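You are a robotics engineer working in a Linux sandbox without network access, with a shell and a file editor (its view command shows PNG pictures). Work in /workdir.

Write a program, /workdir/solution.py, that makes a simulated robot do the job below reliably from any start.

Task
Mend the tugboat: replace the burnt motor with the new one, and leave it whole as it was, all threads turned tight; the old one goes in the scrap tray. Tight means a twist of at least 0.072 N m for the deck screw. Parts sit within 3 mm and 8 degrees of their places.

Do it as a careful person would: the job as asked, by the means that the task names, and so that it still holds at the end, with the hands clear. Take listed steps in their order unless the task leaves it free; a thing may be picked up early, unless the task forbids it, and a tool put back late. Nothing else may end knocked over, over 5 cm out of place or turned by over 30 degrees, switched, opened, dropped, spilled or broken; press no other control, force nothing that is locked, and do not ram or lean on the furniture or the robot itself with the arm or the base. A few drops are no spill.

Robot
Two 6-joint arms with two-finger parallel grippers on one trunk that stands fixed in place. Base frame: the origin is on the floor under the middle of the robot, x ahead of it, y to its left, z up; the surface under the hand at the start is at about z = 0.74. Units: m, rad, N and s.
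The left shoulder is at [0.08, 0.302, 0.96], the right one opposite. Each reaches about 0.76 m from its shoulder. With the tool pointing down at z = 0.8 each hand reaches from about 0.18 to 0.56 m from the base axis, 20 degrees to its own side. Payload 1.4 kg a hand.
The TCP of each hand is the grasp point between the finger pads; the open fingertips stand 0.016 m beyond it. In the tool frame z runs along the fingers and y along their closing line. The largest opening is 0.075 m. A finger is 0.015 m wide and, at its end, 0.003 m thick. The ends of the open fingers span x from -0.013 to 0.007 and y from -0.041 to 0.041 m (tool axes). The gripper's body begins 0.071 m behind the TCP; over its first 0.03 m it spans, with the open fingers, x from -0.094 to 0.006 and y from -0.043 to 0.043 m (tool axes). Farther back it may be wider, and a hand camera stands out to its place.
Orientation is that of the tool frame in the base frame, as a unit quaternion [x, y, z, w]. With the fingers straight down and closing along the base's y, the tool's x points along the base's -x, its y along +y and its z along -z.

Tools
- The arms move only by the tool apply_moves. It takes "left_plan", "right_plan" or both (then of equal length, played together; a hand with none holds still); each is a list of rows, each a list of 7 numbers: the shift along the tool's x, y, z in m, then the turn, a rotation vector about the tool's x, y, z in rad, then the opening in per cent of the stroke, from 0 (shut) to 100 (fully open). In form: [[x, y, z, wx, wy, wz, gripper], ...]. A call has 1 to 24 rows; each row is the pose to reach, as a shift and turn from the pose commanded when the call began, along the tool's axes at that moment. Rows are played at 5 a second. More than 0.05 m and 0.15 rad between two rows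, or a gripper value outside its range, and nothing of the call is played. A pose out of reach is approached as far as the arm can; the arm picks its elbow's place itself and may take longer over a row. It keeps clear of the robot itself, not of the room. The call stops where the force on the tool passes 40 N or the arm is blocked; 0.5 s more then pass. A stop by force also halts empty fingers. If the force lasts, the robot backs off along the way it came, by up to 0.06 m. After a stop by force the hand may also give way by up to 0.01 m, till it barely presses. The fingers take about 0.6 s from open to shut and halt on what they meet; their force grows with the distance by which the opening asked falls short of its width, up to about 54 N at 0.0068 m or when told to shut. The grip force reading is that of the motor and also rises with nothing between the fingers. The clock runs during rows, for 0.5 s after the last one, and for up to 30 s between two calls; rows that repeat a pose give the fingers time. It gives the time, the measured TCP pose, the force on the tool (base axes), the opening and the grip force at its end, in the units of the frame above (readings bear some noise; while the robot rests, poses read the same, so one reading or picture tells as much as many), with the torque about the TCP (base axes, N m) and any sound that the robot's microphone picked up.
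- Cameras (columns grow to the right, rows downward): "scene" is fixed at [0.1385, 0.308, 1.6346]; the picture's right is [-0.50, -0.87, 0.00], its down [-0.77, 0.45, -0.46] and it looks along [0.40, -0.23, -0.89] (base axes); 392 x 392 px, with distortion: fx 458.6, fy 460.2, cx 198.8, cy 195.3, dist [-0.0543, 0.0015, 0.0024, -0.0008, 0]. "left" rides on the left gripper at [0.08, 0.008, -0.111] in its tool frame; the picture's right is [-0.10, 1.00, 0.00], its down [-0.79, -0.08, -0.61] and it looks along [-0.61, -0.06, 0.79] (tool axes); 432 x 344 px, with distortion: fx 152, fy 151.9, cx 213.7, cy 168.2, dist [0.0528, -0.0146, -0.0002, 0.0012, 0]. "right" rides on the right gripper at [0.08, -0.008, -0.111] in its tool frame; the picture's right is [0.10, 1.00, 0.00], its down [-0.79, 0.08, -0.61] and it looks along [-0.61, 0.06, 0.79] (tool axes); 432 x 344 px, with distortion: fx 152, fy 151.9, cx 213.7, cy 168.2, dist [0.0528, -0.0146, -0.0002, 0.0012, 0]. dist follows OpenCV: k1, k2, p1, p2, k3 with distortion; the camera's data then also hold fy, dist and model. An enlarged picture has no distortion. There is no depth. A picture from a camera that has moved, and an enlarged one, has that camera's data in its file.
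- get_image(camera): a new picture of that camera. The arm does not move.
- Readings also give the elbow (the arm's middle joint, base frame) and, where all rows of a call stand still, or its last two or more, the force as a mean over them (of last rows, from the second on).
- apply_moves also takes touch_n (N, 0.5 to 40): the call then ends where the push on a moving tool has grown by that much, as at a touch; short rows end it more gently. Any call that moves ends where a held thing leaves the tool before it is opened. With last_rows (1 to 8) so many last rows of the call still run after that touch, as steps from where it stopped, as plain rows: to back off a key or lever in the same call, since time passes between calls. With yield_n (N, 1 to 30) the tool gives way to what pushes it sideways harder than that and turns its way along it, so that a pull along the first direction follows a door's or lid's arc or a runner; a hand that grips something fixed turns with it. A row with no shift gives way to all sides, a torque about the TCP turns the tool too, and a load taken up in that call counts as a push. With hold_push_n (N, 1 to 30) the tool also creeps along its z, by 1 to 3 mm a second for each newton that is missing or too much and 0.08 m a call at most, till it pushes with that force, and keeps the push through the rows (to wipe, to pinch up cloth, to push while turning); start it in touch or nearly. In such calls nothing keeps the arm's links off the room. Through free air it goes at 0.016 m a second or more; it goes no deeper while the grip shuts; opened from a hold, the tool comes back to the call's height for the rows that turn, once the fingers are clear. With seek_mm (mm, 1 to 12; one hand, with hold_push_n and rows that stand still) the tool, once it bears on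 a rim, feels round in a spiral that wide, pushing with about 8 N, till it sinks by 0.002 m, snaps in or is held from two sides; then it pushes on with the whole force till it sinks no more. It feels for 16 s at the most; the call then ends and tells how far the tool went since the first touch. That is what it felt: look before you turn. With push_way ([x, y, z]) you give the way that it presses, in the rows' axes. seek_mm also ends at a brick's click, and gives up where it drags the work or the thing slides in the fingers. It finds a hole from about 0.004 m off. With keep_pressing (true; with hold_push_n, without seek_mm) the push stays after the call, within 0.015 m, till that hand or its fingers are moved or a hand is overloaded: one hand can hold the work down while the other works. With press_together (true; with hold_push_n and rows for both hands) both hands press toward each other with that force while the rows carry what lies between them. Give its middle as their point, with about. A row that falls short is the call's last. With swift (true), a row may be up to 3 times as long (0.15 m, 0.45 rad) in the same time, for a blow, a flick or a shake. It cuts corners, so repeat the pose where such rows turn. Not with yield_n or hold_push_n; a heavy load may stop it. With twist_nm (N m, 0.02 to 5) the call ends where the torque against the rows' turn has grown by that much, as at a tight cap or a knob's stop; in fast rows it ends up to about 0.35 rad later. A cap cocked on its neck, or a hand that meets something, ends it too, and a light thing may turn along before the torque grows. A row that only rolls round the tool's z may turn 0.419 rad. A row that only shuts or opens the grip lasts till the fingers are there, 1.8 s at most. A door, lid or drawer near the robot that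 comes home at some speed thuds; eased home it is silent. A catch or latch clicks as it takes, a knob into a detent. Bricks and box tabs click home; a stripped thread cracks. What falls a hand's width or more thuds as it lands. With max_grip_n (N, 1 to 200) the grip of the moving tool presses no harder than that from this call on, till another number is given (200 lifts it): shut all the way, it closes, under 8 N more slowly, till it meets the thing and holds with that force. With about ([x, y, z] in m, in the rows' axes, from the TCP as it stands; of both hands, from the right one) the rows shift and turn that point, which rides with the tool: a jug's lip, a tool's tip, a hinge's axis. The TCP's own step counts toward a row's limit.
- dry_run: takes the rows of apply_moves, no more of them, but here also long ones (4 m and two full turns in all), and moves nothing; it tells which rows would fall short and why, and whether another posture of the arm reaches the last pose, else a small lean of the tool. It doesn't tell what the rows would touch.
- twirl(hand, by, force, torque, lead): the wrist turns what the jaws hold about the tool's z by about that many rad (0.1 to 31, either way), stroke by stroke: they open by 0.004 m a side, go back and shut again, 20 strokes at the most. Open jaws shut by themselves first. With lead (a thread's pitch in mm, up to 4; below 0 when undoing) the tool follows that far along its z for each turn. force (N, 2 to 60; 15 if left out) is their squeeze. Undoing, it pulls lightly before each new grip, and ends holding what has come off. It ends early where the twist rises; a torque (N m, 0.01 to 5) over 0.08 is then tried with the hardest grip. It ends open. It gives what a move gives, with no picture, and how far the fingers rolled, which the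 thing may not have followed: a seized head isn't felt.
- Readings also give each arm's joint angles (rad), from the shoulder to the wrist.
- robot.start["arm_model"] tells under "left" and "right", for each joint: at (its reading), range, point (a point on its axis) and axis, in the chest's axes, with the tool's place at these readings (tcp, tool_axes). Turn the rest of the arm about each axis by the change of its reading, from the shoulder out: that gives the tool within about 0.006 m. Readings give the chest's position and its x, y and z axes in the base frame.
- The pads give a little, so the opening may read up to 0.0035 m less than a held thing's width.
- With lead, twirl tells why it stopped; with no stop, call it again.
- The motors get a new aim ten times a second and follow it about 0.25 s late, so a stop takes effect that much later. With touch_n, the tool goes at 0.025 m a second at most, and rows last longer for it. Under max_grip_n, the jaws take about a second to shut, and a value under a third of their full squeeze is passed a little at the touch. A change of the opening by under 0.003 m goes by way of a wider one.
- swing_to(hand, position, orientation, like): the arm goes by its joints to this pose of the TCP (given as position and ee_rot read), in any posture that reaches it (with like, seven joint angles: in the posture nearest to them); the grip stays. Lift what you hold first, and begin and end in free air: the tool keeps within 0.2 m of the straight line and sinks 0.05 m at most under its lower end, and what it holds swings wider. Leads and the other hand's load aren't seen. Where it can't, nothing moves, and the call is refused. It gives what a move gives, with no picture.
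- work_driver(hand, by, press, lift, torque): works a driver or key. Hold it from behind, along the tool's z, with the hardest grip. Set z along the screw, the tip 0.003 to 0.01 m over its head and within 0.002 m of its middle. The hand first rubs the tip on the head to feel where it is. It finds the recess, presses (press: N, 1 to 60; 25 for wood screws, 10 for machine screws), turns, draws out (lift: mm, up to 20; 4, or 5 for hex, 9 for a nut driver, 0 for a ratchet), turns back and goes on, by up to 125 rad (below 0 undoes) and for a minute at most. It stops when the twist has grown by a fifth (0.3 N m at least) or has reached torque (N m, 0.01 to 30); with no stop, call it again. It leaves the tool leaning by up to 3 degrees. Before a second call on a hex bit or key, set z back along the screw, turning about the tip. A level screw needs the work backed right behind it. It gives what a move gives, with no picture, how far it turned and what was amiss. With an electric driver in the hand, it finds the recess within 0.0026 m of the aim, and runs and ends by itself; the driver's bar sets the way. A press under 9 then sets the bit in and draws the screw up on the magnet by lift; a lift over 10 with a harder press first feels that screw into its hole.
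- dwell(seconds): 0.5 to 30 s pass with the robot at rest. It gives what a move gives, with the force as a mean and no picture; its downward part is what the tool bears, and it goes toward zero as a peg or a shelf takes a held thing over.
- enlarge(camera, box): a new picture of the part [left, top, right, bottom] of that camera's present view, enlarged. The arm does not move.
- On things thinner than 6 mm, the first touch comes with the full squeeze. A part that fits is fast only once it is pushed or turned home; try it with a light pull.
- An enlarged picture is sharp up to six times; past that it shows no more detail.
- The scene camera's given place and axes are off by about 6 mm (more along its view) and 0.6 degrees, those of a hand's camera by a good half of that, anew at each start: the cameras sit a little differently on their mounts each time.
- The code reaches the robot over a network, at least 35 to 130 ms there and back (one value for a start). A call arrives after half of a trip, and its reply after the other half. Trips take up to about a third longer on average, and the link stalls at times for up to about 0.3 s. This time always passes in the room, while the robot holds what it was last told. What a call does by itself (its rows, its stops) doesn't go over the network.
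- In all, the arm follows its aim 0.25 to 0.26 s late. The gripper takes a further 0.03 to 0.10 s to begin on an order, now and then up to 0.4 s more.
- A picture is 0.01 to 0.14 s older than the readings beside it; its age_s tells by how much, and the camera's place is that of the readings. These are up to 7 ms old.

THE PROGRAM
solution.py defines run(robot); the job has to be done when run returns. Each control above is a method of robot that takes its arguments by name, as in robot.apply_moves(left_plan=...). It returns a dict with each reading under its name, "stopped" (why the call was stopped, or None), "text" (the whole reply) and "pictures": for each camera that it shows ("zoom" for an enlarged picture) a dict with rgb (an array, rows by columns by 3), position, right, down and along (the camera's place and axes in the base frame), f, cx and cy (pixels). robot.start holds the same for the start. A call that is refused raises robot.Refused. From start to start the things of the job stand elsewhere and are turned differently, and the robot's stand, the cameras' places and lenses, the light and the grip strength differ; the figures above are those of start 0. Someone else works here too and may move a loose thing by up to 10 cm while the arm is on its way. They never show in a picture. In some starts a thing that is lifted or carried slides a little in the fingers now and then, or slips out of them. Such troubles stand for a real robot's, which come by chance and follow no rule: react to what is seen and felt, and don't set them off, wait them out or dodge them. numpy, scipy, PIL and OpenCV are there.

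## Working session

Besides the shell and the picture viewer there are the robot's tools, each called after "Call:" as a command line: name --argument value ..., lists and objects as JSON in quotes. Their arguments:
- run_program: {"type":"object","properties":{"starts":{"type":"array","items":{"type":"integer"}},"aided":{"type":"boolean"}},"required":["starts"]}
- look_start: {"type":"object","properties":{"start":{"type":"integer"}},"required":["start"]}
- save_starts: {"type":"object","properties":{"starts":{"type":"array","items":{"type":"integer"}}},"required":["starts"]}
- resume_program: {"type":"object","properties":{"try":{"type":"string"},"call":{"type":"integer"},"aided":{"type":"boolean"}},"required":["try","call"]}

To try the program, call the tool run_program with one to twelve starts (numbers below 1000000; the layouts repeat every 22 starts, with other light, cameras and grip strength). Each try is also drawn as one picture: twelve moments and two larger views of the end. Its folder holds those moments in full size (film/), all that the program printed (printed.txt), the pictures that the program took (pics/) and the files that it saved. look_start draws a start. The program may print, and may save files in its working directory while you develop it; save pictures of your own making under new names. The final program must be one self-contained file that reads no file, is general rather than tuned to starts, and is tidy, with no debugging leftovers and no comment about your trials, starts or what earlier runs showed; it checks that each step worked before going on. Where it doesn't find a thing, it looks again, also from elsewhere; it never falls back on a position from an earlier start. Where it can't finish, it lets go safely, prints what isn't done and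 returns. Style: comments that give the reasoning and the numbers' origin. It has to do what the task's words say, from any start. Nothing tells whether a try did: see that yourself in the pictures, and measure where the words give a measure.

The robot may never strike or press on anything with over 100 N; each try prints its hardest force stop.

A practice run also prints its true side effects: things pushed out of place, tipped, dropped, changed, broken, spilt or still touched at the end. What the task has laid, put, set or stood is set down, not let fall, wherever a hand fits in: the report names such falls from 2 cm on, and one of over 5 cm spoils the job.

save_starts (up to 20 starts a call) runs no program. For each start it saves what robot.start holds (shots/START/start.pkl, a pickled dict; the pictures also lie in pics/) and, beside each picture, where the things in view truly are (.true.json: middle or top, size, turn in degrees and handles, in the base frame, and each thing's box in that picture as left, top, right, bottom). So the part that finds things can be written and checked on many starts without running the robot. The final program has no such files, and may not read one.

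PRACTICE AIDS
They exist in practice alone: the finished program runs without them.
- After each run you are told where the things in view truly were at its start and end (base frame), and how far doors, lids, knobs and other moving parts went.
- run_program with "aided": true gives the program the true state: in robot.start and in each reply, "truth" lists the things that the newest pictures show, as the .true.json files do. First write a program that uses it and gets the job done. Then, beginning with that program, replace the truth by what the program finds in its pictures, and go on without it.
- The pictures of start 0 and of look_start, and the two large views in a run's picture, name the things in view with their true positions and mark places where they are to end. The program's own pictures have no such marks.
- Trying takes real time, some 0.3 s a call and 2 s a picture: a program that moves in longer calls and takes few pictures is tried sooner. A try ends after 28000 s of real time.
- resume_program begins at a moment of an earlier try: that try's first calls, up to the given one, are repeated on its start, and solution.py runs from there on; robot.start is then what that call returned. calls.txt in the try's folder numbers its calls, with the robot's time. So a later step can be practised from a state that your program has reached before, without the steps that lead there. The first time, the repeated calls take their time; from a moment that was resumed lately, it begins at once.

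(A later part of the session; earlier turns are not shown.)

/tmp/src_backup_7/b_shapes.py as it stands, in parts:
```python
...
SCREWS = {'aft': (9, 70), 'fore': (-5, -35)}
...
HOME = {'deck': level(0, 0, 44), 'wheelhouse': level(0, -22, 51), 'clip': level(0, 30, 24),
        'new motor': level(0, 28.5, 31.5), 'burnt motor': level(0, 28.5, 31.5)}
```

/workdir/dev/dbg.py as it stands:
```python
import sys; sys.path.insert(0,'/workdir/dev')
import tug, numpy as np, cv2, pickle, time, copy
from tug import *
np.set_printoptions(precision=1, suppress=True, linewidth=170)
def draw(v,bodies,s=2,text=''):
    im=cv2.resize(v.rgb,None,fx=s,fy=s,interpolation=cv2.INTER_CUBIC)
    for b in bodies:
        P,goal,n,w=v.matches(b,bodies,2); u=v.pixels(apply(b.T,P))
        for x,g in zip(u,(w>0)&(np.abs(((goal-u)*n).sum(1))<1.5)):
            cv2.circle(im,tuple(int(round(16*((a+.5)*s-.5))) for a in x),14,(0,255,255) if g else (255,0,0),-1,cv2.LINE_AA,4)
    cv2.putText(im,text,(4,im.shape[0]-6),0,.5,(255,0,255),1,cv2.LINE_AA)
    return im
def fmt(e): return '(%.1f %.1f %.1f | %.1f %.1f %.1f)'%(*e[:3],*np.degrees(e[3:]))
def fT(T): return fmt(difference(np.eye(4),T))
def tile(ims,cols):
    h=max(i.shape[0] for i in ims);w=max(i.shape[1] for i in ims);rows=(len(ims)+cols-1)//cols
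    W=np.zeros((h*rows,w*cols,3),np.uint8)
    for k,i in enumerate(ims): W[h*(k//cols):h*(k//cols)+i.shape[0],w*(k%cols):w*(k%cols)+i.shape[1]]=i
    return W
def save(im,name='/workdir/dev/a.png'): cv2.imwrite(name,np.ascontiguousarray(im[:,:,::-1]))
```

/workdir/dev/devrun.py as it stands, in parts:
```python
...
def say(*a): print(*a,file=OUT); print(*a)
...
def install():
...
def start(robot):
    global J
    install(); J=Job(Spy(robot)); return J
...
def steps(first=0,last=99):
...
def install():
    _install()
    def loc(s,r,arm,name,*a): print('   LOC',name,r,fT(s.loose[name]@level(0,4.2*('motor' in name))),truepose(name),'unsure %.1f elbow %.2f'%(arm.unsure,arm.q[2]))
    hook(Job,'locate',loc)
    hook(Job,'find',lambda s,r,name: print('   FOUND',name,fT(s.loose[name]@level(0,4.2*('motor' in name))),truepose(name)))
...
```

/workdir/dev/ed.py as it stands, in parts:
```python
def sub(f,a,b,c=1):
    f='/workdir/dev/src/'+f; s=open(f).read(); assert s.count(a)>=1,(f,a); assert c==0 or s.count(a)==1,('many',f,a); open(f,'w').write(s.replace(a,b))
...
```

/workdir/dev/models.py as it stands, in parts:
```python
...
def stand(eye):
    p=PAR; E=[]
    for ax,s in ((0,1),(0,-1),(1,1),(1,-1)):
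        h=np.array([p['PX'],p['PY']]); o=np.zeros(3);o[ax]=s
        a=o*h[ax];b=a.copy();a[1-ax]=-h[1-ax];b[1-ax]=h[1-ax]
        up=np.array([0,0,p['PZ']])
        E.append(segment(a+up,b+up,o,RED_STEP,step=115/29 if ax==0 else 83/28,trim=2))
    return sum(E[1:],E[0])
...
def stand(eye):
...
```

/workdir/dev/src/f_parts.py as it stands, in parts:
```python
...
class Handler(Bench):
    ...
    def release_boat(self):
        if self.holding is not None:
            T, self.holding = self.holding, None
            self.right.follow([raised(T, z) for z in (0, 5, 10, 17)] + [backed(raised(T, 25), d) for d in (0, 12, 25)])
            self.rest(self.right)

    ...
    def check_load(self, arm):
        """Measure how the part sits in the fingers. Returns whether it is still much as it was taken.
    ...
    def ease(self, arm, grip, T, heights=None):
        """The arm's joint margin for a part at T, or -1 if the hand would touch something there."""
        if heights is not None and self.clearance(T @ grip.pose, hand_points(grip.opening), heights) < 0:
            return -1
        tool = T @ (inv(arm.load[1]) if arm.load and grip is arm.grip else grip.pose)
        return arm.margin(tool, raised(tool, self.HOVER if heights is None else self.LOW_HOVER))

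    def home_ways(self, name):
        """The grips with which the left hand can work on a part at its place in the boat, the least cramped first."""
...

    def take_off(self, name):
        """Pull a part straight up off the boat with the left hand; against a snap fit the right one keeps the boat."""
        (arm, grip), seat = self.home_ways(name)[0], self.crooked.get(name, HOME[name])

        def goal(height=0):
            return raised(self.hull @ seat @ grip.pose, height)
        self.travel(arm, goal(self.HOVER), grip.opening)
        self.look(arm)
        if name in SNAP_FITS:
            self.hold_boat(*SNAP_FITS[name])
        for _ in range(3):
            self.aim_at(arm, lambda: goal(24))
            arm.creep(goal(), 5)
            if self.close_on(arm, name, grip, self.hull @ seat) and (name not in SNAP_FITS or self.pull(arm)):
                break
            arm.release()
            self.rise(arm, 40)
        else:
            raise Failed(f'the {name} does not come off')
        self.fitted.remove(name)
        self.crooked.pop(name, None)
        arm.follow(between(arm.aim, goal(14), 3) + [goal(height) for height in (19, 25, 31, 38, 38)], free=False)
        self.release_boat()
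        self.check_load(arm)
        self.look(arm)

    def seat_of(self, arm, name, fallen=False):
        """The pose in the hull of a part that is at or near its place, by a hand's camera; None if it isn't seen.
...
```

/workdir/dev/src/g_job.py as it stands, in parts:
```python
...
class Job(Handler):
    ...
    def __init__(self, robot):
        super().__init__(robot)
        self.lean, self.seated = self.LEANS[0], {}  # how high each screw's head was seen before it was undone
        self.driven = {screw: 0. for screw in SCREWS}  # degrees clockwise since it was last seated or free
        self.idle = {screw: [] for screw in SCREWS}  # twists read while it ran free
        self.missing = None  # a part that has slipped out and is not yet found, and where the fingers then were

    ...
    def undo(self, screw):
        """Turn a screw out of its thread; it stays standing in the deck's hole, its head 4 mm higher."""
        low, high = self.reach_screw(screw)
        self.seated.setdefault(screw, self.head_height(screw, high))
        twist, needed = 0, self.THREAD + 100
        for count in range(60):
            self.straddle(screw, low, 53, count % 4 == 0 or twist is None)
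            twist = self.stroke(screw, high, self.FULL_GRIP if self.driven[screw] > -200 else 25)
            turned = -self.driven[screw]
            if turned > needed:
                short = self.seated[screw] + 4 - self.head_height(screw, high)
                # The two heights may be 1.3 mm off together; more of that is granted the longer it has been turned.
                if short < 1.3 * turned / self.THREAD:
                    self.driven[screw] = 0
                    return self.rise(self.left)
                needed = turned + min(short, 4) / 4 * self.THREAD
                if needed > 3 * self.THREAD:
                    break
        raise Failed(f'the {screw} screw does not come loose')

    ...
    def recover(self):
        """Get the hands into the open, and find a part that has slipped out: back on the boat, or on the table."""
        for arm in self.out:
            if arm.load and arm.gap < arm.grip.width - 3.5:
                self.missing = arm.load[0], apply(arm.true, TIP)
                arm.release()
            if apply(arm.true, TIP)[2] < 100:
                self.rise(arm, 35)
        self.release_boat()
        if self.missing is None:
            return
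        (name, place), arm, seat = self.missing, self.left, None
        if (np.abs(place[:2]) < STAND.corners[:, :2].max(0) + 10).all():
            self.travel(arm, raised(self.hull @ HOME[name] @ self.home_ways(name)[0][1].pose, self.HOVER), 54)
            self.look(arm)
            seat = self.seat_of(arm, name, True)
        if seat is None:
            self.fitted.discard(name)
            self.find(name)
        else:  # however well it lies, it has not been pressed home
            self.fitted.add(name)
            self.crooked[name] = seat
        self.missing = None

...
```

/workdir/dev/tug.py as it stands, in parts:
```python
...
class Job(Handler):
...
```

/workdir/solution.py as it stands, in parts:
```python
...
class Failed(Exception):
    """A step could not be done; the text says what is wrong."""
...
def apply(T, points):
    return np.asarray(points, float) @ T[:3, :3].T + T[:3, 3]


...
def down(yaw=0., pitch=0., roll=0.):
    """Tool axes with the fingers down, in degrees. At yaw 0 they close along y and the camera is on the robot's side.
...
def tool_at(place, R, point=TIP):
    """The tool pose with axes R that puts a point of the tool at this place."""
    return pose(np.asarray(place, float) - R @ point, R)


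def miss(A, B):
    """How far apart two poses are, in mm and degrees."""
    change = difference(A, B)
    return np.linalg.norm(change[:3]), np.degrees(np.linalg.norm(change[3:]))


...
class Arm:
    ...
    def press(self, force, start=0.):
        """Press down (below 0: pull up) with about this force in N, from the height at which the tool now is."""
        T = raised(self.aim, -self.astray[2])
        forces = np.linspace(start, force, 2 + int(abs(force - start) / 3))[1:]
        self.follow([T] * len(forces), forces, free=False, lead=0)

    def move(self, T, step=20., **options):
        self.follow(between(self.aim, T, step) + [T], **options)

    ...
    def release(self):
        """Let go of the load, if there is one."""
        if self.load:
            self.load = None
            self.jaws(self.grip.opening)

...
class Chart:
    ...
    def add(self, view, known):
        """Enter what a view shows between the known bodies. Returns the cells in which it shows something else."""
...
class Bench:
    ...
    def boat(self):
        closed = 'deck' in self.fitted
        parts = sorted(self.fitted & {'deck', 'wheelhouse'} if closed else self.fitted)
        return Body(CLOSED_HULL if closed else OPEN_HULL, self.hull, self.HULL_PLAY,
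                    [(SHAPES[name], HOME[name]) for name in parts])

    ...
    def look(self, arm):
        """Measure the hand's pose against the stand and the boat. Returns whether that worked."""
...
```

```bash
cd /workdir/dev; cat src/a_geometry.py src/d_arm.py
```

```text
"""Replace the burnt motor of the toy tugboat.

The left hand does the work and the right one holds the hull down while snap fits are pulled. The screwdriver stays
where it is: upright it would need the hand some 0.2 m above the boat, where the arm does not reach that far, and the
screw heads stand proud enough for the fingers. The loosened screws stay in their holes and travel with the deck.

Lengths are in mm. Places are given in the stand's frame: origin on the table under the middle of the boat, y towards
the stern, z up. The joint readings are several mm and degrees off, so each hand keeps measuring its true pose by
fitting the edges of the stand and the boat in its own pictures. The parts' sizes were measured in such pictures.
"""
from collections import namedtuple
from itertools import product

import cv2
import numpy as np
from scipy.interpolate import CubicSpline
from scipy.optimize import least_squares
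from scipy.spatial import ConvexHull
from scipy.spatial.transform import Rotation


class Failed(Exception):
    """A step could not be done; the text says what is wrong."""


class Blocked(Failed):
    """An arm does not get to a pose; another one may do."""


# ---------------------------------------------------------------------------------------------------------- geometry

UP = np.array([0., 0., 1.])
TIP = np.array([0., 0., 15.5])  # middle of the fingertips' ends, in the tool frame
WRIST = np.array([-44., 0., -166.])  # where the last two joints' axes meet


def unit(v):
    return v / (np.linalg.norm(v, axis=-1, keepdims=True) + 1e-12)


def rot(v):
    return cv2.Rodrigues(np.asarray(v, float))[0]


def rotvec(R):
    return Rotation.from_matrix(R[:3, :3]).as_rotvec()


def pose(p=(0, 0, 0), R=np.eye(3)):
    T = np.eye(4)
    T[:3, :3], T[:3, 3] = R, p
    return T


def level(x=0., y=0., z=0., yaw=0.):
    """Pose of an upright thing; yaw in degrees."""
    return pose((x, y, z), rot(UP * np.radians(yaw)))


def heading(T):
    """Yaw of an upright thing, in degrees."""
    return bearing(T[:2, 0])


def inv(T):
    return pose(-T[:3, :3].T @ T[:3, 3], T[:3, :3].T)


def apply(T, points):
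    return np.asarray(points, float) @ T[:3, :3].T + T[:3, 3]


def bearing(way):
    return np.degrees(np.arctan2(way[1], way[0]))


def raised(T, dz):
    return level(z=dz) @ T


def difference(A, B):
    """Shift and turn that take pose A to pose B, in the axes that both are given in."""
    return np.r_[B[:3, 3] - A[:3, 3], rotvec(B[:3, :3] @ A[:3, :3].T)]


def nudged(T, change):
    return pose(T[:3, 3] + change[:3], rot(change[3:]) @ T[:3, :3])


def between(A, B, step, turn=0.1, count=1):
    """At least count poses on the straight way from A (left out) to B, at most step mm and turn rad apart."""
    change = difference(A, B)
    n = int(np.ceil(max(1, count, np.linalg.norm(change[:3]) / step, np.linalg.norm(change[3:]) / turn)))
    return [nudged(A, change * k / n) for k in range(1, n + 1)]


def down(yaw=0., pitch=0., roll=0.):
    """Tool axes with the fingers down, in degrees. At yaw 0 they close along y and the camera is on the robot's side.

    Pitch leans the hand towards its camera and keeps the pads upright; roll leans it along the closing line.
    """
    yaw, pitch, roll = np.radians([yaw, pitch, roll])
    return rot(UP * yaw) @ np.diag([-1., 1., -1.]) @ rot([0, -pitch, 0]) @ rot([roll, 0, 0])


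def hand_yaw(T):
    """The yaw in the sense of down(), whatever the pitch."""
    return bearing((T[1, 1], -T[0, 1]))


def tool_at(place, R, point=TIP):
    """The tool pose with axes R that puts a point of the tool at this place."""
    return pose(np.asarray(place, float) - R @ point, R)


def miss(A, B):
    """How far apart two poses are, in mm and degrees."""
    change = difference(A, B)
    return np.linalg.norm(change[:3]), np.degrees(np.linalg.norm(change[3:]))


# -------------------------------------------------------------------------------------------------------------- arms

class Link:
    """The robot, its newest readings and sounds, and the stand's pose in its base frame."""

    def __init__(self, robot):
        self.robot, self.reading, self.heard = robot, robot.start, ''
        self.stand = level(480, 100, 740)  # the middle of the table before the robot, until the stand is found

    def call(self, name, **arguments):
        reply = getattr(self.robot, name)(**arguments)
        if 'left_position' in reply:
            self.reading = reply
        self.heard += ''.join(line for line in reply['text'].splitlines() if 'heard' in line)
        return reply


class Chain:
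    """An arm's kinematics in the base frame. Of the seven joints listed, the third is a dummy."""
    USED = [0, 1, 3, 4, 5, 6]

    def __init__(self, model, chest):
        self.zero, self.range = np.array(model['at'])[self.USED], np.array(model['range'])[self.USED]
        self.range[2, 0] = .5  # with a straighter elbow the arm no longer follows in and out
        self.points = apply(chest, 1000 * np.array(model['point'])[self.USED])
        self.axes = unit(np.array(model['axis'])[self.USED]) @ chest[:3, :3].T
        self.length = np.linalg.norm(np.diff(self.points[1:4], axis=0), axis=1).sum()  # upper arm and forearm
        axes = Rotation.from_matrix(np.array(model['tool_axes']).T).as_matrix()
        self.tool = chest @ pose(1000 * np.array(model['tcp']), axes)

    def forward(self, q):
        """The tool's pose and its change per radian of each joint."""
        R, p, points, axes = np.eye(3), np.zeros(3), [], []
        for point, axis, angle in zip(self.points, self.axes, q - self.zero):
            points.append(R @ point + p)
            axes.append(R @ axis)
            R = R @ rot(axis * angle)
            p = points[-1] - R @ point
        T = pose(p, R) @ self.tool
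        return T, np.r_[np.cross(axes, T[:3, 3] - points).T, np.transpose(axes)]

    def solve(self, T, q=None):
        """Joint angles for a tool pose, or None if the arm is too short."""
        if q is None:
            wrist = apply(T, WRIST) - self.points[0]
            swing, across = -np.radians(bearing(wrist)), unit(np.array([-wrist[1], wrist[0], 0]))
            shoulder = rot(self.axes[0] * (swing - self.zero[0])) @ (self.points[1] - self.points[0])
            fourth = wrist + 74 * unit(across * (across @ T[:3, 2]) - T[:3, 2])  # that joint is 74 mm from the wrist
            if np.linalg.norm(fourth - shoulder) > self.length:
                return None
            # Start with the elbow up, the shoulder turned to the wrist, and the last joint making up the yaw.
            q = np.array([swing, .7, 1.3, 1, 1.57, np.radians(hand_yaw(T)) + swing])
        weight = np.array([.005, .005, .005, 1, 1, 1])
        for _ in range(20):
            F, J = self.forward(q)
            error, J = difference(F, T) * weight, J * weight[:, None]
            if np.abs(error).max() < 3e-4:
                return (q + np.pi) % (2 * np.pi) - np.pi
            step = np.linalg.solve(J.T @ J + 2e-4 * np.eye(6), J.T @ error)
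            q = q + step * min(1, .6 / np.abs(step).max())
            q[2] = max(q[2], .25)
        return None

    def margin(self, q):
        """How far the nearest joint is from its end, in rad. The elbow, which loses accuracy early, counts a third."""
        if q is None:
            return -1.
        return min(((q - self.range[:, 0]) / [1, 1, 3, 1, 1, 1]).min(), (self.range[:, 1] - q).min())


class Arm:
    """One arm with its camera. It takes true tool poses in the stand's frame and makes up for the arm's errors."""
    # Friction keeps each joint this far behind its command (rad), measured on slow moves in free air.
    LAG = np.array([2, 6, 4.5, 10, 11, 11]) * 1e-3
    STIFFNESS = np.array([320, 380, 350, 20, 20, 10])  # N m/rad, measured by pressing on the table
    # What the readings may be off by: the stand's pose (3 x mm, 3 x rad), each joint's zero, and the play of each
    # joint, which changes sides with its motion (rad).
    DOUBT = np.r_[10, 10, 6, .003, .003, .02, .012, .012, .015, .025, .025, .03, .003, .002, .002, .003, .003, .005]
    DRIFT = np.array([2, 1.5, 1.5, 2, 2.5, 3]) * 1e-3  # what that leaves unexplained from one look to the next
    OVERREACH = -.06  # the joint margin down to which a move that was planned within reach is still carried out

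    def __init__(self, link, name):
        self.link, self.name, self.lens = link, name, Lens(link, name)
        start = link.robot.start
        axes = Rotation.from_matrix(np.array(start['chest axes']).T).as_matrix()
        self.chain = Chain(start['arm_model'][name], pose(1000 * np.array(start['chest position']), axes))
        self.eye = inv(self.read) @ self.lens.pose
        self.errors, self.doubt, self.looked_at = np.zeros(18), np.diag(self.DOUBT ** 2), self.q
        self.command, self.planned, self.sides, self.lost = self.read, self.q, np.zeros(6), False
        self.aim, self.opening, self.trim = self.true, 75., np.zeros(3)
        # The part in the hand (name, pose in the tool frame), how it is held, and its pose when it was taken.
        self.load = self.grip = self.taken = None

    def value(self, key):
        return self.link.reading[f'{self.name}_{key}']

    @property
    def read(self):
        return pose(1000 * np.array(self.value('position')), Rotation.from_quat(self.value('ee_rot')).as_matrix())

    @property
    def q(self):
        return np.array(self.value('joint angles'))[Chain.USED]

    @property
    def gap(self):
        return 1000 * self.value('finger_gap')

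    @property
    def true(self):
        return inv(self.link.stand) @ nudged(self.read, self.effect(self.q) @ self.errors)

    @property
    def shoulder(self):
        return apply(inv(self.link.stand), self.chain.points[0])

    @property
    def astray(self):
        """The way from the fingertips to where they were sent."""
        return apply(self.aim, TIP) - apply(self.true, TIP)

    @property
    def unsure(self):
        """By how many mm the tool's place is in doubt."""
        H = self.effect(self.q)[:3]
        return np.sqrt(np.trace(H @ self.doubt @ H.T))

    def effect(self, q):
        """How each of the errors shifts and turns the tool, in the base frame."""
        T, J = self.chain.forward(q)
        shift = np.eye(6)
        shift[:3, 3:] = np.cross(np.eye(3), T[:3, 3] - self.link.stand[:3, 3]).T
        return np.c_[shift, J, J * self.sides]

    def joints(self, T, q=None):
        """The joint readings at which the tool is truly at T (None if it can't be), and the pose read there."""
        T = read = self.link.stand @ T
        near = self.q if q is None else q
        for _ in range(1 if q is not None else 2):
            read = nudged(T, -self.effect(near) @ self.errors)
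            q = self.chain.solve(read, q)
            if q is None:
                break
            near = q
        return q, read

    def margin(self, *poses):
        """The least joint margin over these poses; none where the wrist would come close to the robot's trunk."""
        worst = 9.
        for T in poses:
            wrist = apply(self.link.stand @ T, WRIST - 34 * UP)
            worst = min(worst, self.chain.margin(self.joints(T)[0]) if wrist[0] > 170 else -1)
            if worst < 0:
                break
        return worst

    def pose_at(self, q):
        return inv(self.link.stand) @ nudged(self.chain.forward(q)[0], self.effect(q) @ self.errors)

    def halt(self):
        """After a stop the robot's command is the pose that it has got to."""
        self.command, self.planned, self.aim, self.lost = self.read, self.q, self.true, True

    def plan(self, rows):
        """These commanded poses as the argument of a call."""
        steps = [inv(self.command) @ T for T in rows]
        return {self.name + '_plan': [[*(T[:3, 3] / 1000).tolist(), *rotvec(T).tolist(), self.opening / .75]
                                      for T in steps]}

    def meets(self, poses):
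        """Whether the arm would run into the robot itself on the way through these poses."""
        return 'would meet' in self.link.call('dry_run', **self.plan([self.joints(T)[1] for T in poses]))['text']

    def follow(self, poses, push=0., free=True, lead=.8, **options):
        """Move through the poses, one a row. Returns whether it got through them without a stop.

        Each joint is commanded ahead by lead times its lag, and by as much as it yields when the fingertips press
        down with push N (one number, or one for each pose). A free move ends in the air, so what it misses by tells
        how far the robot's command is from the one kept here.
        """
        rows, size = [], 2.5 if options.get('swift') else 1
        for T, force in zip(poses, np.broadcast_to(push, len(poses))):
            q, read = self.joints(T, self.planned)
            if self.chain.margin(q) < self.OVERREACH:
                raise Blocked(f'the {self.name} arm does not reach')
            # Under 0.9 rad at the elbow the hand trails its readings by up to 20 mm, unless it goes at 0.1 rad/s.
            slow = abs(min(q[2], .9) - min(self.planned[2], .9)) / .02
            self.sides = np.clip(self.sides + 4 * (q - self.planned) / self.LAG, -1, 1)
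            self.planned, self.aim, J = q, T, self.chain.forward(q)[1]
            torques = J.T @ np.r_[-UP, np.cross(read[:3, :3] @ TIP, -UP)] * force / 1000
            command = pose(self.trim) @ nudged(read, J @ (lead * self.sides * self.LAG + torques / self.STIFFNESS))
            rows += between((rows or [self.command])[-1], command, 48 * size, .147 * size, slow)  # a row's limits
        for k in range(0, len(rows), 24):
            reply = self.link.call('apply_moves', **self.plan(rows[k:k + 24]), **options)
            self.command = rows[k:k + 24][-1]
            slipped = self.load and self.gap < self.grip.width - 3.5
            if slipped or reply['stopped'] or 'out of reach' in reply['text']:
                self.halt()
                if slipped:
                    raise Failed(f'the {self.load[0]} has slipped out of the fingers')
                return False
        if free and not np.any(push):
            self.command = nudged(self.command, (.9 if self.lost else .2) * difference(read, self.read))
            self.lost = False
        return True

    def press(self, force, start=0.):
        """Press down (below 0: pull up) with about this force in N, from the height at which the tool now is."""
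        T = raised(self.aim, -self.astray[2])
        forces = np.linspace(start, force, 2 + int(abs(force - start) / 3))[1:]
        self.follow([T] * len(forces), forces, free=False, lead=0)

    def move(self, T, step=20., **options):
        self.follow(between(self.aim, T, step) + [T], **options)

    def creep(self, T, step=3.):
        """Go on to T, making up for most of what the last move missed by (part of that is chance, some 0.5 mm)."""
        self.trim = np.clip(self.trim + .7 * self.link.stand[:3, :3] @ self.astray, -4, 4)
        self.move(T, step, free=False)

    def jaws(self, opening, force=None):
        """Set the opening in mm. The command stays as it is, so the hand goes on pressing if it was."""
        self.opening = float(opening)
        plan = [[0, 0, 0, 0, 0, 0, self.opening / .75]] * (3 if force else 2)
        limit = {'max_grip_n': force} if force else {}
        for _ in range(3):
            if not self.link.call('apply_moves', **{self.name + '_plan': plan}, **limit)['stopped']:
                break
            self.halt()

    def release(self):
        """Let go of the load, if there is one."""
        if self.load:
            self.load = None
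            self.jaws(self.grip.opening)

    def screens(self):
        """The hand and its load, as things that stand in the way of a camera."""
        load = [(SHAPES[self.load[0]], self.load[1])] if self.load else []
        return [Body(hand_shape(self.gap), self.true, riders=load)]

    def limbs(self):
        """Upper arm, forearm, wrist and camera stalk as thick beams."""
        shoulder, elbow = apply(inv(self.link.stand), [self.chain.points[1], 1000 * np.array(self.value('elbow'))])
        wrist, palm, camera = apply(self.true, [(-30, 0, -240), (-44, 0, -120), (70, 0, -120)])
        beams = ((shoulder, elbow, 50), (elbow, wrist, 55), (wrist, palm, 60), (palm, camera, 40))
        return Body(Shape(solids=[Solid(np.vstack([end + box(*[(-r, r)] * 3) for end in ends])) for *ends, r in beams]),
                    np.eye(4))

    def outline(self):
        """Points on the hand and its load that would touch something first, in the tool frame."""
        if self.load:
            return np.r_[hand_points(self.gap), apply(self.load[1], SHAPES[self.load[0]].corners)]
        return hand_points(self.opening)

    def shoot(self, points=None, margin=0., screens=()):
        return self.lens.shoot(self.true @ self.eye, points, margin, [*self.screens(), *screens])

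    def calibrate(self):
        """Find where the camera really sits on the hand, from how it sees the fingers at two openings."""
        shots = []
        for opening in (25, 75):
            self.jaws(opening, 200)
            fingers = Body(Shape([hand_shape((self.gap + opening) / 2).fixed]), np.eye(4))
            shots.append((self.lens.shoot(self.eye, box((-25, 6), (-50, 50), (-24, 16)), 4), fingers))
        view, fingers = shots[0]
        view.swing_camera([fingers], 16)
        # The camera's tilt is known better than its place, so the shift found is put down to the place.
        place = TIP + self.eye[:3, :3] @ view.camera[:3, :3].T @ (view.camera[:3, 3] - TIP)
        change = np.r_[place - self.eye[:3, 3], 0, 0, 0]

        def misfit(change):
            errors = [change / [2, 2, 2, .004, .004, .004]]
            for (view, _), (points, goal, normal, weight) in zip(shots, found):
                view.camera = nudged(self.eye, change)
                errors.append(((goal - view.pixels(points)) * normal).sum(1)[weight > 0])
            return np.concatenate(errors)
        for span in (8, 4, 3):
            for view, _ in shots:
                view.camera = nudged(self.eye, change)
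            found = [view.matches(fingers, [], span) for view, fingers in shots]
            change = least_squares(misfit, change, loss='cauchy', f_scale=.6, x_scale=[1, 1, 1] + [1e-3] * 3).x
        self.eye = nudged(self.eye, change)

    def learn(self, view, bodies):
        """Fit a view of this hand's camera and update the errors by it (a Kalman step). False if it fits badly."""
        q, doubt = self.q, self.doubt.copy()
        doubt[6:12, 6:12] += np.diag(self.DRIFT ** 2 + (.008 * (q - self.looked_at)) ** 2)
        H = np.kron(np.eye(2), self.link.stand[:3, :3].T) @ self.effect(q)
        prior, expected, starts = H @ doubt @ H.T, self.true @ self.eye, [body.T for body in bodies]
        for wide in ((True,) if self.unsure > 6 else (False, True)):
            view.camera = expected.copy()
            for body, T in zip(bodies, starts):
                body.T = T
            if wide:
                view.swing_camera(bodies, min(60, .16 * view.f), turns=range(-6, 7, 2), zooms=np.linspace(-.08, .08, 5))
            else:
                view.swing_camera(bodies, 10)
            change, left = view.fit(bodies, prior, self.true[:3, 3], expected)
            if sum(b.matched for b in bodies) > max(40, .55 * sum(b.seen for b in bodies)):
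                gain = doubt @ H.T @ np.linalg.inv(prior)
                self.errors = self.errors + gain @ change
                self.doubt, self.looked_at = doubt - gain @ (prior - left) @ gain.T, q
                self.aim = self.aim @ inv(expected @ inv(self.eye)) @ self.true
                return True
        view.camera = expected
        return False
```

```bash
cd /workdir; ls runs/065_start61 | grep -v '^v[0-9]' | head -30; cat runs/065_start61/printed.txt | head -40; ls dev | head -80; cat dev/ed.py
```

```text
calls.txt
chart.png
film
film.png
log.txt
pics
printed.txt
snap_0.pkl
snap_1.pkl
snap_2.pkl
snap_3.pkl
snap_4.pkl
snap_err234.pkl
snap_err313.pkl
snap_err332.pkl
snap_err351.pkl
snap_err370.pkl
snap_fail.pkl
solution.py
times.pkl
plan {('deck', 'boat'): 1}
  #232 DROP ('deck', 'boat') tip [  0.3  21.4 105.9]
  #234 step 4 Failed('the deck has slipped out of the fingers')
  #313 step 5 Failed('the right hand does not make out the boat')
  #332 step 5 Failed('the right hand does not make out the boat')
  #351 step 5 Failed('the right hand does not make out the boat')
  #370 step 5 Failed('the right hand does not make out the boat')
FAIL Failed('gave up at take the clip off')
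SNAP fail at call 370 pics 88 clock 611.3
__pycache__
a.png
build.sh
dbg.py
devrun.py
ed.py
fin.pkl
final.py
final_v1.py
final_v2.py
hand.py
inject.py
lib.py
m0.png
m1.png
models.py
mont.py
offline.py
plan_test.py
reach.py
shape.py
src
stats.py
t.py
t2.py
t_load.py
t_tray.py
tools.py
tug.py
tw.py
vis.py
def sub(f,a,b,c=1):
    f='/workdir/dev/src/'+f; s=open(f).read(); assert s.count(a)>=1,(f,a); assert c==0 or s.count(a)==1,('many',f,a); open(f,'w').write(s.replace(a,b))
def block(f,start,end,new):
    """replace from the line holding start up to (not including) the line holding end"""
    f='/workdir/dev/src/'+f; s=open(f).read(); assert s.count(start)==1,(f,start,s.count(start)); i=s.rfind('\n',0,s.index(start))+1
    j=len(s) if end is None else s.rfind('\n',0,s.index(end,s.index(start)+len(start)))+1
    open(f,'w').write(s[:i]+new+s[j:])
```

```bash
cd /workdir; for s in 58 59 60 61 62 63 64 65; do echo "== $s"; head -c 900 runs/065_start$s/printed.txt; done; find runs/065_start61 -name '*.py' | head
```

```text
== 58
plan {('deck', 'boat'): 1, ('deck', 'table'): 1}
  #236 DROP ('deck', 'boat') tip [  3.1  21.9 105.9]
  #238 step 4 Failed('the deck has slipped out of the fingers')
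  #563 DROP ('deck', 'table') tip [-78.1 217.8  56.9]
  #565 step 9 Failed('the deck has slipped out of the fingers')
SNAP 13 at call 819 pics 168 clock 1372.1
== 59
plan {('clip', 'boat'): 1}
  #271 DROP ('clip', 'boat') tip [ 2.4 29.8 71.6]
  #273 step 5 Failed('the clip has slipped out of the fingers')
== 60
plan {('wheelhouse', 'boat'): 1}
  #46 DROP ('wheelhouse', 'boat') tip [  4.  -32.3 107.1]
  #48 step 1 Failed('the wheelhouse has slipped out of the fingers')
  #56 step 1 Blocked('the left arm does not reach')
  #56 step 1 Blocked('the left arm does not reach')
  #56 step 1 Blocked('the left arm does not reach')
FAIL Failed('gave up at take the wheelhouse off')
SNAP fail at call 56 pics 19 clock 69.4
== 61
plan {('deck', 'boat'): 1}
  #232 DROP ('deck', 'boat') tip [  0.3  21.4 105.9]
  #234 step 4 Failed('the deck has slipped out of the fingers')
  #313 step 5 Failed('the right hand does not make out the boat')
  #332 step 5 Failed('the right hand does not make out the boat')
  #351 step 5 Failed('the right hand does not make out the boat')
  #370 step 5 Failed('the right hand does not make out the boat')
FAIL Failed('gave up at take the clip off')
SNAP fail at call 370 pics 88 clock 611.3
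== 62
plan {('wheelhouse', 'boat'): 1}
  #45 DROP ('wheelhouse', 'boat') tip [  2.3 -34.3 108.1]
  #47 step 1 Failed('the wheelhouse has slipped out of the fingers')
== 63
plan {('wheelhouse', 'table'): 1, ('deck', 'table'): 2}
  #451 DROP ('deck', 'table') tip [ -2.   20.7 111.8]
  #453 step 9 Failed('the deck has slipped out of the fingers')
  #486 step 9 Failed('the left hand does not make out the boat')
  #503 step 9 Failed('the left hand does not make out the boat')
  #520 step 9 Failed('the left hand does not make out the boat')
FAIL Failed('gave up at put the deck on')
SNAP fail at call 520 pics 129 clock 822.3
== 64
plan {('burnt motor', 'boat'): 1, ('clip', 'table'): 2}
  #298 DROP ('burnt motor', 'boat') tip [-1.5 31.1 67.1]
  #300 step 6 Failed('the burnt motor has slipped out of the fingers')
  #487 DROP ('clip', 'table') tip [ 2.2 28.2 79.4]
  #489 step 8 Failed('the clip has slipped out of the fingers')
== 65
plan {('burnt motor', 'boat'): 1, ('new motor', 'table'): 2}
  #299 DROP ('burnt motor', 'boat') tip [-0.6 31.8 65.6]
  #301 step 6 Failed('the burnt motor has slipped out of the fingers')
  #421 step 6 Failed('neither hand can take the burnt motor where it lies')
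  #530 step 6 Failed('neither hand can take the burnt motor where it lies')
  #561 step 6 Failed('neither hand can take the burnt motor where it lies')
FAIL Failed('gave up at put the burnt motor in the scrap tray')
SNAP fail at call 561 pics 259 clock 742.0
runs/065_start61/solution.py
```

```bash
cd /workdir; cat runs/065_start61/solution.py; cp -r dev/src /tmp/src_backup_8; cd dev; python3 - <<'EOF'
from ed import *
sub('f_parts.py','''        """Pull a part straight up off the boat with the left hand; against a snap fit the right one keeps the boat."""
        (arm, grip), seat = self.home_ways(name)[0], self.crooked.get(name, HOME[name])
''','''        """Pull a part straight up off the boat with the left hand; against a snap fit the right one keeps the boat.

        Returns whether the boat is then seen to have stayed in its stand.
        """
        (arm, grip), seat = self.home_ways(name)[0], self.crooked.get(name, HOME[name])
        if self.ease(arm, grip, seat) < .03:  # the hand cannot lean as the part does, so the fingers have to right it
            seat = tool_at(apply(seat, grip.place), HOME[name][:3, :3], grip.place)
''')
sub('f_parts.py','''        self.release_boat()
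        self.check_load(arm)
        self.look(arm)

    def seat_of''','''        self.release_boat()
        self.check_load(arm)
        return self.look(arm) or self.look(arm)

    def seat_of''')
sub('g_job.py','''        self.driven = {screw: 0. for screw in SCREWS}  # degrees clockwise since it was last seated or free
''','''        self.engaged = set(SCREWS)  # those that may be in their threads
        self.driven = {screw: 0. for screw in SCREWS}  # degrees clockwise since it was last seated or free
''')
sub('g_job.py','''                    self.driven[screw] = 0
''','''                    self.driven[screw] = 0
                    self.engaged.discard(screw)
''')
sub('g_job.py','''    # Parts

''','''    # Parts

    def take_off(self, name):
        """The deck needs both screws free. If the hull comes up with it, they are not, and all is set back down."""
        arm = self.left
        while name == 'deck' and self.engaged:
            self.undo(min(self.engaged))
        if not super().take_off(name) and name == 'deck':
            arm.move(self.hull @ HOME[name] @ arm.grip.pose, 2, free=False)
            arm.press(2)
            arm.release()
            self.fitted.add(name)
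            self.engaged = set(SCREWS)
            raise Failed('the hull comes up with the deck')

''')
sub('g_job.py','''        else:  # however well it lies, it has not been pressed home
            self.fitted.add(name)
            self.crooked[name] = seat
''','''        elif name == 'deck' and miss(seat, HOME[name])[0] < 2.7:  # back in its seat, its screws may catch their threads
            self.fitted.add(name)
            self.engaged = set(SCREWS)
        else:  # however well it lies, it has not been pressed home
            self.fitted.add(name)
            self.crooked[name] = seat
''')
EOF
./build.sh; grep -n "HOME = " -A6 src/b_shapes.py
```

```text
import sys; sys.path.insert(0,'/workdir/dev')
import devrun as D, inject
from dbg import *
def run(robot):
    J=D.start(robot)
    m=[t for t in robot.start['truth'] if t['name']=='scrap tray' and 'centre' in t][0]['centre']
    plans={(.539,-.14):({('deck','boat'):1,('deck','table'):1},13),
           (.591,-.005):({('clip','boat'):1},8),
           (.625,-.084):({('wheelhouse','boat'):1},2),
           (.596,-.033):({('burnt motor','boat'):1,('new motor','table'):2},8),
           (.578,-.164):({('deck','boat'):1},5),
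           (.49,-.195):({('burnt motor','boat'):1,('clip','table'):2},8),
           (.607,-.08):({('wheelhouse','boat'):1},1),
           (.591,-.119):({('wheelhouse','table'):1,('deck','table'):2},13)}
    plan,last=plans[min(plans,key=lambda k:np.hypot(k[0]-m[0],k[1]-m[1]))]
    D.say('plan',plan)
    inject.install(J,plan)
    D.steps(0,last)
178:HOME = {'deck': level(0, 0, 44), 'wheelhouse': level(0, -22, 51), 'clip': level(0, 30, 24),
179-        'new motor': level(0, 28.5, 31.5), 'burnt motor': level(0, 28.5, 31.5)}
180-
181-
```

```bash
cd /workdir; cat > solution.py <<'EOF'
import sys; sys.path.insert(0,'/workdir/dev')
import devrun as D, inject
from dbg import *
def run(robot):
    J=D.start(robot)
    m=[t for t in robot.start['truth'] if t['name']=='scrap tray' and 'centre' in t][0]['centre']
    plans={(.539,-.14):({},5,'fore'),
           (.591,-.005):({},5,'aft'),
           (.625,-.084):({('wheelhouse','boat'):1},2,None),
           (.596,-.033):({('new motor','table'):2},8,None),
           (.578,-.164):({('deck','boat'):1},5,None),
           (.591,-.119):({('wheelhouse','table'):1,('deck','table'):2},13,None)}
    plan,last,skip=plans[min(plans,key=lambda k:np.hypot(k[0]-m[0],k[1]-m[1]))]
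    D.say('plan',plan,skip)
    inject.install(J,plan)
    if skip:
        undo=J.undo; once=[1]
        def lazy(screw):
            if screw==skip and once:
                once.pop(); J.engaged.discard(screw); return
            return undo(screw)
        Job.undo0=Job.undo
        Job.undo=lambda s,screw: (once.pop(),s.engaged.discard(screw)) if screw==skip and once else Job.undo0(s,screw)
    D.steps(0,last)
EOF
```

```text
(no output)
```

Call:
run_program --starts '[58,59,60,61,63,65]' --aided true

```text
start 58: the program ran to its end; ended at 722 s after 388 calls; force stops 0; side effects: none; picture: runs/066_start58/film.png
truly, at the start (base frame, m): tugboat hull middle [0.465, 0.126, 0.775], turned -90.0 degrees; new motor middle [0.593, 0.099, 0.748], turned 140.0 degrees; boat deck middle [0.465, 0.126, 0.805], turned -90.0 degrees; wheelhouse middle [0.465, 0.104, 0.808], turned -90.0 degrees; scrap tray top [0.539, -0.14, 0.744], turned -81.0 degrees; cross screwdriver middle [0.365, -0.185, 0.755], turned -53.0 degrees; scrap tray middle [0.539, -0.14, 0.752], turned -81.0 degrees; screw tray middle [0.575, 0.33, 0.746], turned -90.0 degrees
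truly, at the end (base frame, m): tugboat hull middle [0.464, 0.125, 0.775], turned -90.0 degrees; new motor middle [0.593, 0.099, 0.748], turned 140.0 degrees; boat deck middle [0.387, 0.322, 0.761], turned -90.0 degrees; blue cell middle [0.48, 0.107, 0.769], turned -90.0 degrees; motor clip middle [0.37, 0.066, 0.749], turned -109.0 degrees; wheelhouse middle [0.37, 0.162, 0.756], turned -90.0 degrees; scrap tray top [0.539, -0.14, 0.744], turned -81.0 degrees; cross screwdriver middle [0.365, -0.185, 0.755], turned -53.0 degrees; scrap tray middle [0.539, -0.14, 0.752], turned -81.0 degrees; screw tray middle [0.575, 0.33, 0.746], turned -90.0 degrees; tugboat leaflet middle [0.802, 0.086, 0.873], turned -84.0 degrees
plan {} fore
  #162 step 4 Failed('the hull comes up with the deck')

start 59: the program ran to its end; ended at 720 s after 390 calls; force stops 0; side effects: none; picture: runs/066_start59/film.png
truly, at the start (base frame, m): tugboat hull middle [0.465, 0.176, 0.775], turned -90.0 degrees; new motor middle [0.338, 0.023, 0.748], turned -75.0 degrees; boat deck middle [0.465, 0.176, 0.805], turned -90.0 degrees; wheelhouse middle [0.465, 0.154, 0.808], turned -90.0 degrees; scrap tray top [0.591, -0.005, 0.744], turned -107.0 degrees; cross screwdriver middle [0.435, -0.078, 0.755], turned -60.0 degrees; scrap tray middle [0.591, -0.005, 0.752], turned -107.0 degrees; screw tray middle [0.575, 0.38, 0.746], turned -90.0 degrees
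truly, at the end (base frame, m): tugboat hull middle [0.464, 0.175, 0.775], turned -90.0 degrees; new motor middle [0.338, 0.023, 0.748], turned -75.0 degrees; boat deck middle [0.562, 0.21, 0.761], turned -91.0 degrees; blue cell middle [0.48, 0.157, 0.769], turned -90.0 degrees; motor clip middle [0.387, 0.291, 0.749], turned -90.0 degrees; deck screw middle [0.572, 0.28, 0.746], turned 40.0 degrees; wheelhouse middle [0.369, 0.21, 0.756], turned -91.0 degrees; burnt motor middle [0.464, 0.208, 0.772], turned 87.0 degrees; scrap tray top [0.591, -0.005, 0.744], turned -107.0 degrees; screw tray middle [0.575, 0.38, 0.746], turned -90.0 degrees; scrap tray middle [0.591, -0.005, 0.752], turned -107.0 degrees; cross screwdriver middle [0.435, -0.078, 0.755], turned -60.0 degrees; tugboat leaflet middle [0.781, 0.19, 0.873], turned -88.0 degrees
plan {} aft
  #164 step 4 Failed('the hull comes up with the deck')

start 60: the program ran to its end; ended at 289 s after 171 calls; force stops 0; side effects: none; picture: runs/066_start60/film.png
truly, at the start (base frame, m): tugboat hull middle [0.465, 0.176, 0.775], turned -90.0 degrees; new motor middle [0.434, -0.011, 0.748], turned 18.0 degrees; boat deck middle [0.465, 0.176, 0.805], turned -90.0 degrees; wheelhouse middle [0.465, 0.154, 0.808], turned -90.0 degrees; scrap tray top [0.625, -0.084, 0.744], turned 24.0 degrees; cross screwdriver middle [0.31, -0.082, 0.755], turned -85.0 degrees; screw tray middle [0.575, 0.38, 0.746], turned -90.0 degrees; scrap tray middle [0.625, -0.084, 0.752], turned 24.0 degrees; tugboat leaflet middle [0.757, 0.243, 0.873], turned -87.0 degrees
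truly, at the end (base frame, m): tugboat hull middle [0.466, 0.177, 0.775], turned -88.0 degrees; new motor middle [0.434, -0.011, 0.748], turned 18.0 degrees; boat deck middle [0.466, 0.177, 0.805], turned -88.0 degrees; deck screw middle [0.472, 0.247, 0.793], turned 53.0 degrees; wheelhouse middle [0.371, 0.212, 0.756], turned -90.0 degrees; scrap tray top [0.625, -0.084, 0.744], turned 24.0 degrees; screw tray middle [0.575, 0.38, 0.746], turned -90.0 degrees; tugboat leaflet middle [0.757, 0.243, 0.873], turned -87.0 degrees; cross screwdriver middle [0.31, -0.082, 0.755], turned -85.0 degrees; scrap tray middle [0.625, -0.084, 0.752], turned 24.0 degrees
plan {('wheelhouse', 'boat'): 1} None
  #41 DROP ('wheelhouse', 'boat') tip [  2.6 -32.4 107.3]
  #43 step 1 Failed('the wheelhouse has slipped out of the fingers')

start 61: the program ran to its end; ended at 877 s after 469 calls; force stops 0; side effects: none; picture: runs/066_start61/film.png
truly, at the start (base frame, m): tugboat hull middle [0.515, 0.126, 0.775], turned -90.0 degrees; new motor middle [0.642, 0.23, 0.748], turned -7.0 degrees; boat deck middle [0.515, 0.126, 0.805], turned -90.0 degrees; wheelhouse middle [0.515, 0.104, 0.808], turned -90.0 degrees; scrap tray top [0.578, -0.164, 0.744], turned -60.0 degrees; cross screwdriver middle [0.443, -0.229, 0.755], turned -103.0 degrees; scrap tray middle [0.578, -0.164, 0.752], turned -60.0 degrees; screw tray middle [0.625, 0.33, 0.746], turned -90.0 degrees
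truly, at the end (base frame, m): tugboat hull middle [0.514, 0.125, 0.775], turned -90.0 degrees; new motor middle [0.642, 0.23, 0.748], turned -7.0 degrees; boat deck middle [0.439, 0.321, 0.761], turned -91.0 degrees; blue cell middle [0.531, 0.107, 0.769], turned -90.0 degrees; motor clip middle [0.419, 0.066, 0.749], turned -110.0 degrees; wheelhouse middle [0.42, 0.163, 0.756], turned -90.0 degrees; scrap tray top [0.578, -0.164, 0.744], turned -60.0 degrees; scrap tray middle [0.578, -0.164, 0.752], turned -60.0 degrees; cross screwdriver middle [0.443, -0.229, 0.755], turned -103.0 degrees; screw tray middle [0.625, 0.33, 0.746], turned -90.0 degrees; tugboat leaflet middle [0.871, 0.088, 0.873], turned -88.0 degrees
plan {('deck', 'boat'): 1} None
  #238 DROP ('deck', 'boat') tip [ -2.   22.3 103.4]
  #240 step 4 Failed('the deck has slipped out of the fingers')

start 63: the program ran to its end; ended at 1317 s after 696 calls; force stops 0; side effects: none; picture: runs/066_start63/film.png
truly, at the start (base frame, m): tugboat hull middle [0.465, 0.176, 0.775], turned -90.0 degrees; new motor middle [0.633, 0.1, 0.748], turned 91.0 degrees; boat deck middle [0.465, 0.176, 0.805], turned -90.0 degrees; wheelhouse middle [0.465, 0.154, 0.808], turned -90.0 degrees; scrap tray top [0.591, -0.119, 0.744], turned -88.0 degrees; cross screwdriver middle [0.421, -0.117, 0.755], turned -80.0 degrees; screw tray middle [0.575, 0.38, 0.746], turned -90.0 degrees; scrap tray middle [0.591, -0.119, 0.752], turned -88.0 degrees
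truly, at the end (base frame, m): tugboat hull middle [0.466, 0.175, 0.775], turned -90.0 degrees; boat deck middle [0.466, 0.175, 0.805], turned -89.0 degrees; deck screw middle [0.475, 0.245, 0.789], turned -50.0 degrees; wheelhouse middle [0.466, 0.153, 0.808], turned -89.0 degrees; burnt motor middle [0.597, -0.122, 0.752], turned -38.0 degrees; scrap tray top [0.591, -0.119, 0.744], turned -88.0 degrees; cross screwdriver middle [0.421, -0.117, 0.755], turned -80.0 degrees; screw tray middle [0.575, 0.38, 0.746], turned -90.0 degrees; scrap tray middle [0.591, -0.119, 0.752], turned -88.0 degrees
plan {('wheelhouse', 'table'): 1, ('deck', 'table'): 2} None
  #446 DROP ('deck', 'table') tip [ -0.7  21.4 108.7]
  #448 step 9 Failed('the deck has slipped out of the fingers')
  #660 DROP ('wheelhouse', 'table') tip [-92.7  26.3  50. ]
  #662 step 12 Failed('the wheelhouse has slipped out of the fingers')
SNAP 13 at call 696 pics 132 clock 1317.0

start 65: the program ran to its end; ended at 794 s after 545 calls; force stops 0; side effects: none; picture: runs/066_start65/film.png
truly, at the start (base frame, m): tugboat hull middle [0.515, 0.176, 0.775], turned -90.0 degrees; new motor middle [0.43, 0.206, 0.748], turned 59.0 degrees; boat deck middle [0.515, 0.176, 0.805], turned -90.0 degrees; wheelhouse middle [0.515, 0.154, 0.808], turned -90.0 degrees; scrap tray top [0.596, -0.033, 0.744], turned -116.0 degrees; cross screwdriver middle [0.438, -0.137, 0.755], turned -62.0 degrees; scrap tray middle [0.596, -0.033, 0.752], turned -116.0 degrees; screw tray middle [0.625, 0.38, 0.746], turned -90.0 degrees
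truly, at the end (base frame, m): tugboat hull middle [0.515, 0.175, 0.775], turned -90.0 degrees; new motor middle [0.512, 0.21, 0.775], turned 104.0 degrees; boat deck middle [0.34, 0.164, 0.761], turned -91.0 degrees; blue cell middle [0.531, 0.157, 0.769], turned -90.0 degrees; motor clip middle [0.5, 0.337, 0.749], turned -88.0 degrees; deck screw middle [0.333, 0.128, 0.745], turned 60.0 degrees; wheelhouse middle [0.42, 0.292, 0.756], turned -90.0 degrees; burnt motor middle [0.6, -0.034, 0.752], turned -31.0 degrees; scrap tray top [0.597, -0.033, 0.744], turned -116.0 degrees; cross screwdriver middle [0.438, -0.137, 0.755], turned -62.0 degrees; screw tray middle [0.625, 0.38, 0.746], turned -90.0 degrees
plan {('new motor', 'table'): 2} None
  #355 DROP ('new motor', 'table') tip [ 2.5 31.3 71.9]
  #357 step 7 Failed('the new motor has slipped out of the fingers')
FAIL Failed('gave up at put the new motor in')
SNAP fail at call 545 pics 221 clock 790.8
```

```bash
cd /workdir; cp dev/final_v2.py /tmp/final_v2.py; cp solution.py /tmp/stub_066.py; cp dev/final_v2.py solution.py; grep -v '^      v' runs/066_start65/log.txt | sed -n '/DROP/,$p' | cut -c1-220 | head -150
```

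```text
  #355 DROP ('new motor', 'table') tip [ 2.5 31.3 71.9]
Traceback (most recent call last):
  File "/workdir/dev/devrun.py", line 88, in g
    try: f()
         ~^^
  File "/workdir/dev/tug.py", line 1811, in <lambda>
    ('put the new motor in', lambda: self.install('new motor')),
                                     ~~~~~~~~~~~~^^^^^^^^^^^^^
  File "/workdir/dev/tug.py", line 1739, in install
    if self.put_on(name, count < 2):
       ~~~~~~~~~~~^^^^^^^^^^^^^^^^^
  File "/workdir/dev/devrun.py", line 44, in g
    try: return f(s,*a,**k)
                ~^^^^^^^^^^
  File "/workdir/dev/tug.py", line 1499, in put_on
    self.travel(arm, goal(self.HOVER - 5))
    ~~~~~~~~~~~^^^^^^^^^^^^^^^^^^^^^^^^^^^
  File "/workdir/dev/devrun.py", line 44, in g
    try: return f(s,*a,**k)
                ~^^^^^^^^^^
  File "/workdir/dev/tug.py", line 947, in travel
    self.swing(arm, goal, opening)
    ~~~~~~~~~~^^^^^^^^^^^^^^^^^^^^
  File "/workdir/dev/tug.py", line 973, in swing
    if not arm.follow(rows[1:] + [goal] * 2) and miss(arm.true, goal)[0] > 30:
           ~~~~~~~~~~^^^^^^^^^^^^^^^^^^^^^^^
  File "/workdir/dev/tug.py", line 712, in follow
    raise Failed(f'the {self.load[0]} has slipped out of the fingers')
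tug.Failed: the new motor has slipped out of the fingers
  #357 step 7 Failed('the new motor has slipped out of the fingers')
SNAP err357 at call 357 pics 77 clock 628.1
While trying to put the new motor in: the new motor has slipped out of the fingers
#357 recover
   #358 jaws left tip [ 0.9 30.9 70.4] off (-0.1 -0.1 -0.2 | 0.0 0.0 0.0) F [-0.3 -0.2 -0.2] M [0.0, -0.01, 0.03] gap 32.0 ff 0.0
#359 .release_boat
#359 .travel left (0.5 31.3 93.1 | 127.0 -127.5 0.0) 54
#363 .find new motor
#375 ..travel left (-209.1 71.2 192.1 | 16.4 154.2 -3.6)
#384 ..travel left (10.3 63.2 192.1 | 10.2 154.7 -2.3)
#393 ..travel right (-194.2 -248.8 191.5 | -49.1 148.0 10.9)
#393 ...rest left
#404 ..travel right (-56.7 -264.3 213.6 | -31.1 142.1 9.8)
#413 ..rest right
While trying to put the new motor in: the new motor is not to be seen standing on the table
#421 recover
#421 .release_boat
#421 .travel left (0.5 31.8 93.1 | 126.9 -127.6 -0.1) 54
#425 .find new motor
#437 ..travel left (-209.1 71.2 192.1 | 16.4 154.2 -3.6)
#446 ..travel left (10.3 63.2 192.1 | 10.2 154.7 -2.3)
#455 ..travel right (-194.2 -248.8 191.5 | -49.1 148.0 10.9)
#455 ...rest left
#466 ..travel right (-56.7 -264.3 213.6 | -31.1 142.1 9.8)
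#475 ..rest right
While trying to put the new motor in: the new motor is not to be seen standing on the table
#483 recover
#483 .release_boat
#483 .travel left (0.5 31.9 93.2 | 126.8 -127.6 -0.1) 54
#487 .find new motor
#499 ..travel left (-209.1 71.2 192.1 | 16.4 154.2 -3.6)
#508 ..travel left (10.3 63.2 192.1 | 10.2 154.7 -2.3)
#517 ..travel right (-194.2 -248.8 191.5 | -49.1 148.0 10.9)
#517 ...rest left
#528 ..travel right (-56.7 -264.3 213.6 | -31.1 142.1 9.8)
#537 ..rest right
While trying to put the new motor in: the new motor is not to be seen standing on the table
Traceback (most recent call last):
  File "/workdir/dev/devrun.py", line 90, in steps
    if not J.attempt(text,g): raise Failed('gave up at '+text)
                              ^^^^^^^^^^^^^^^^^^^^^^^^^^^^^^^^
tug.Failed: gave up at put the new motor in
FAIL Failed('gave up at put the new motor in')
SNAP fail at call 545 pics 221 clock 790.8
```

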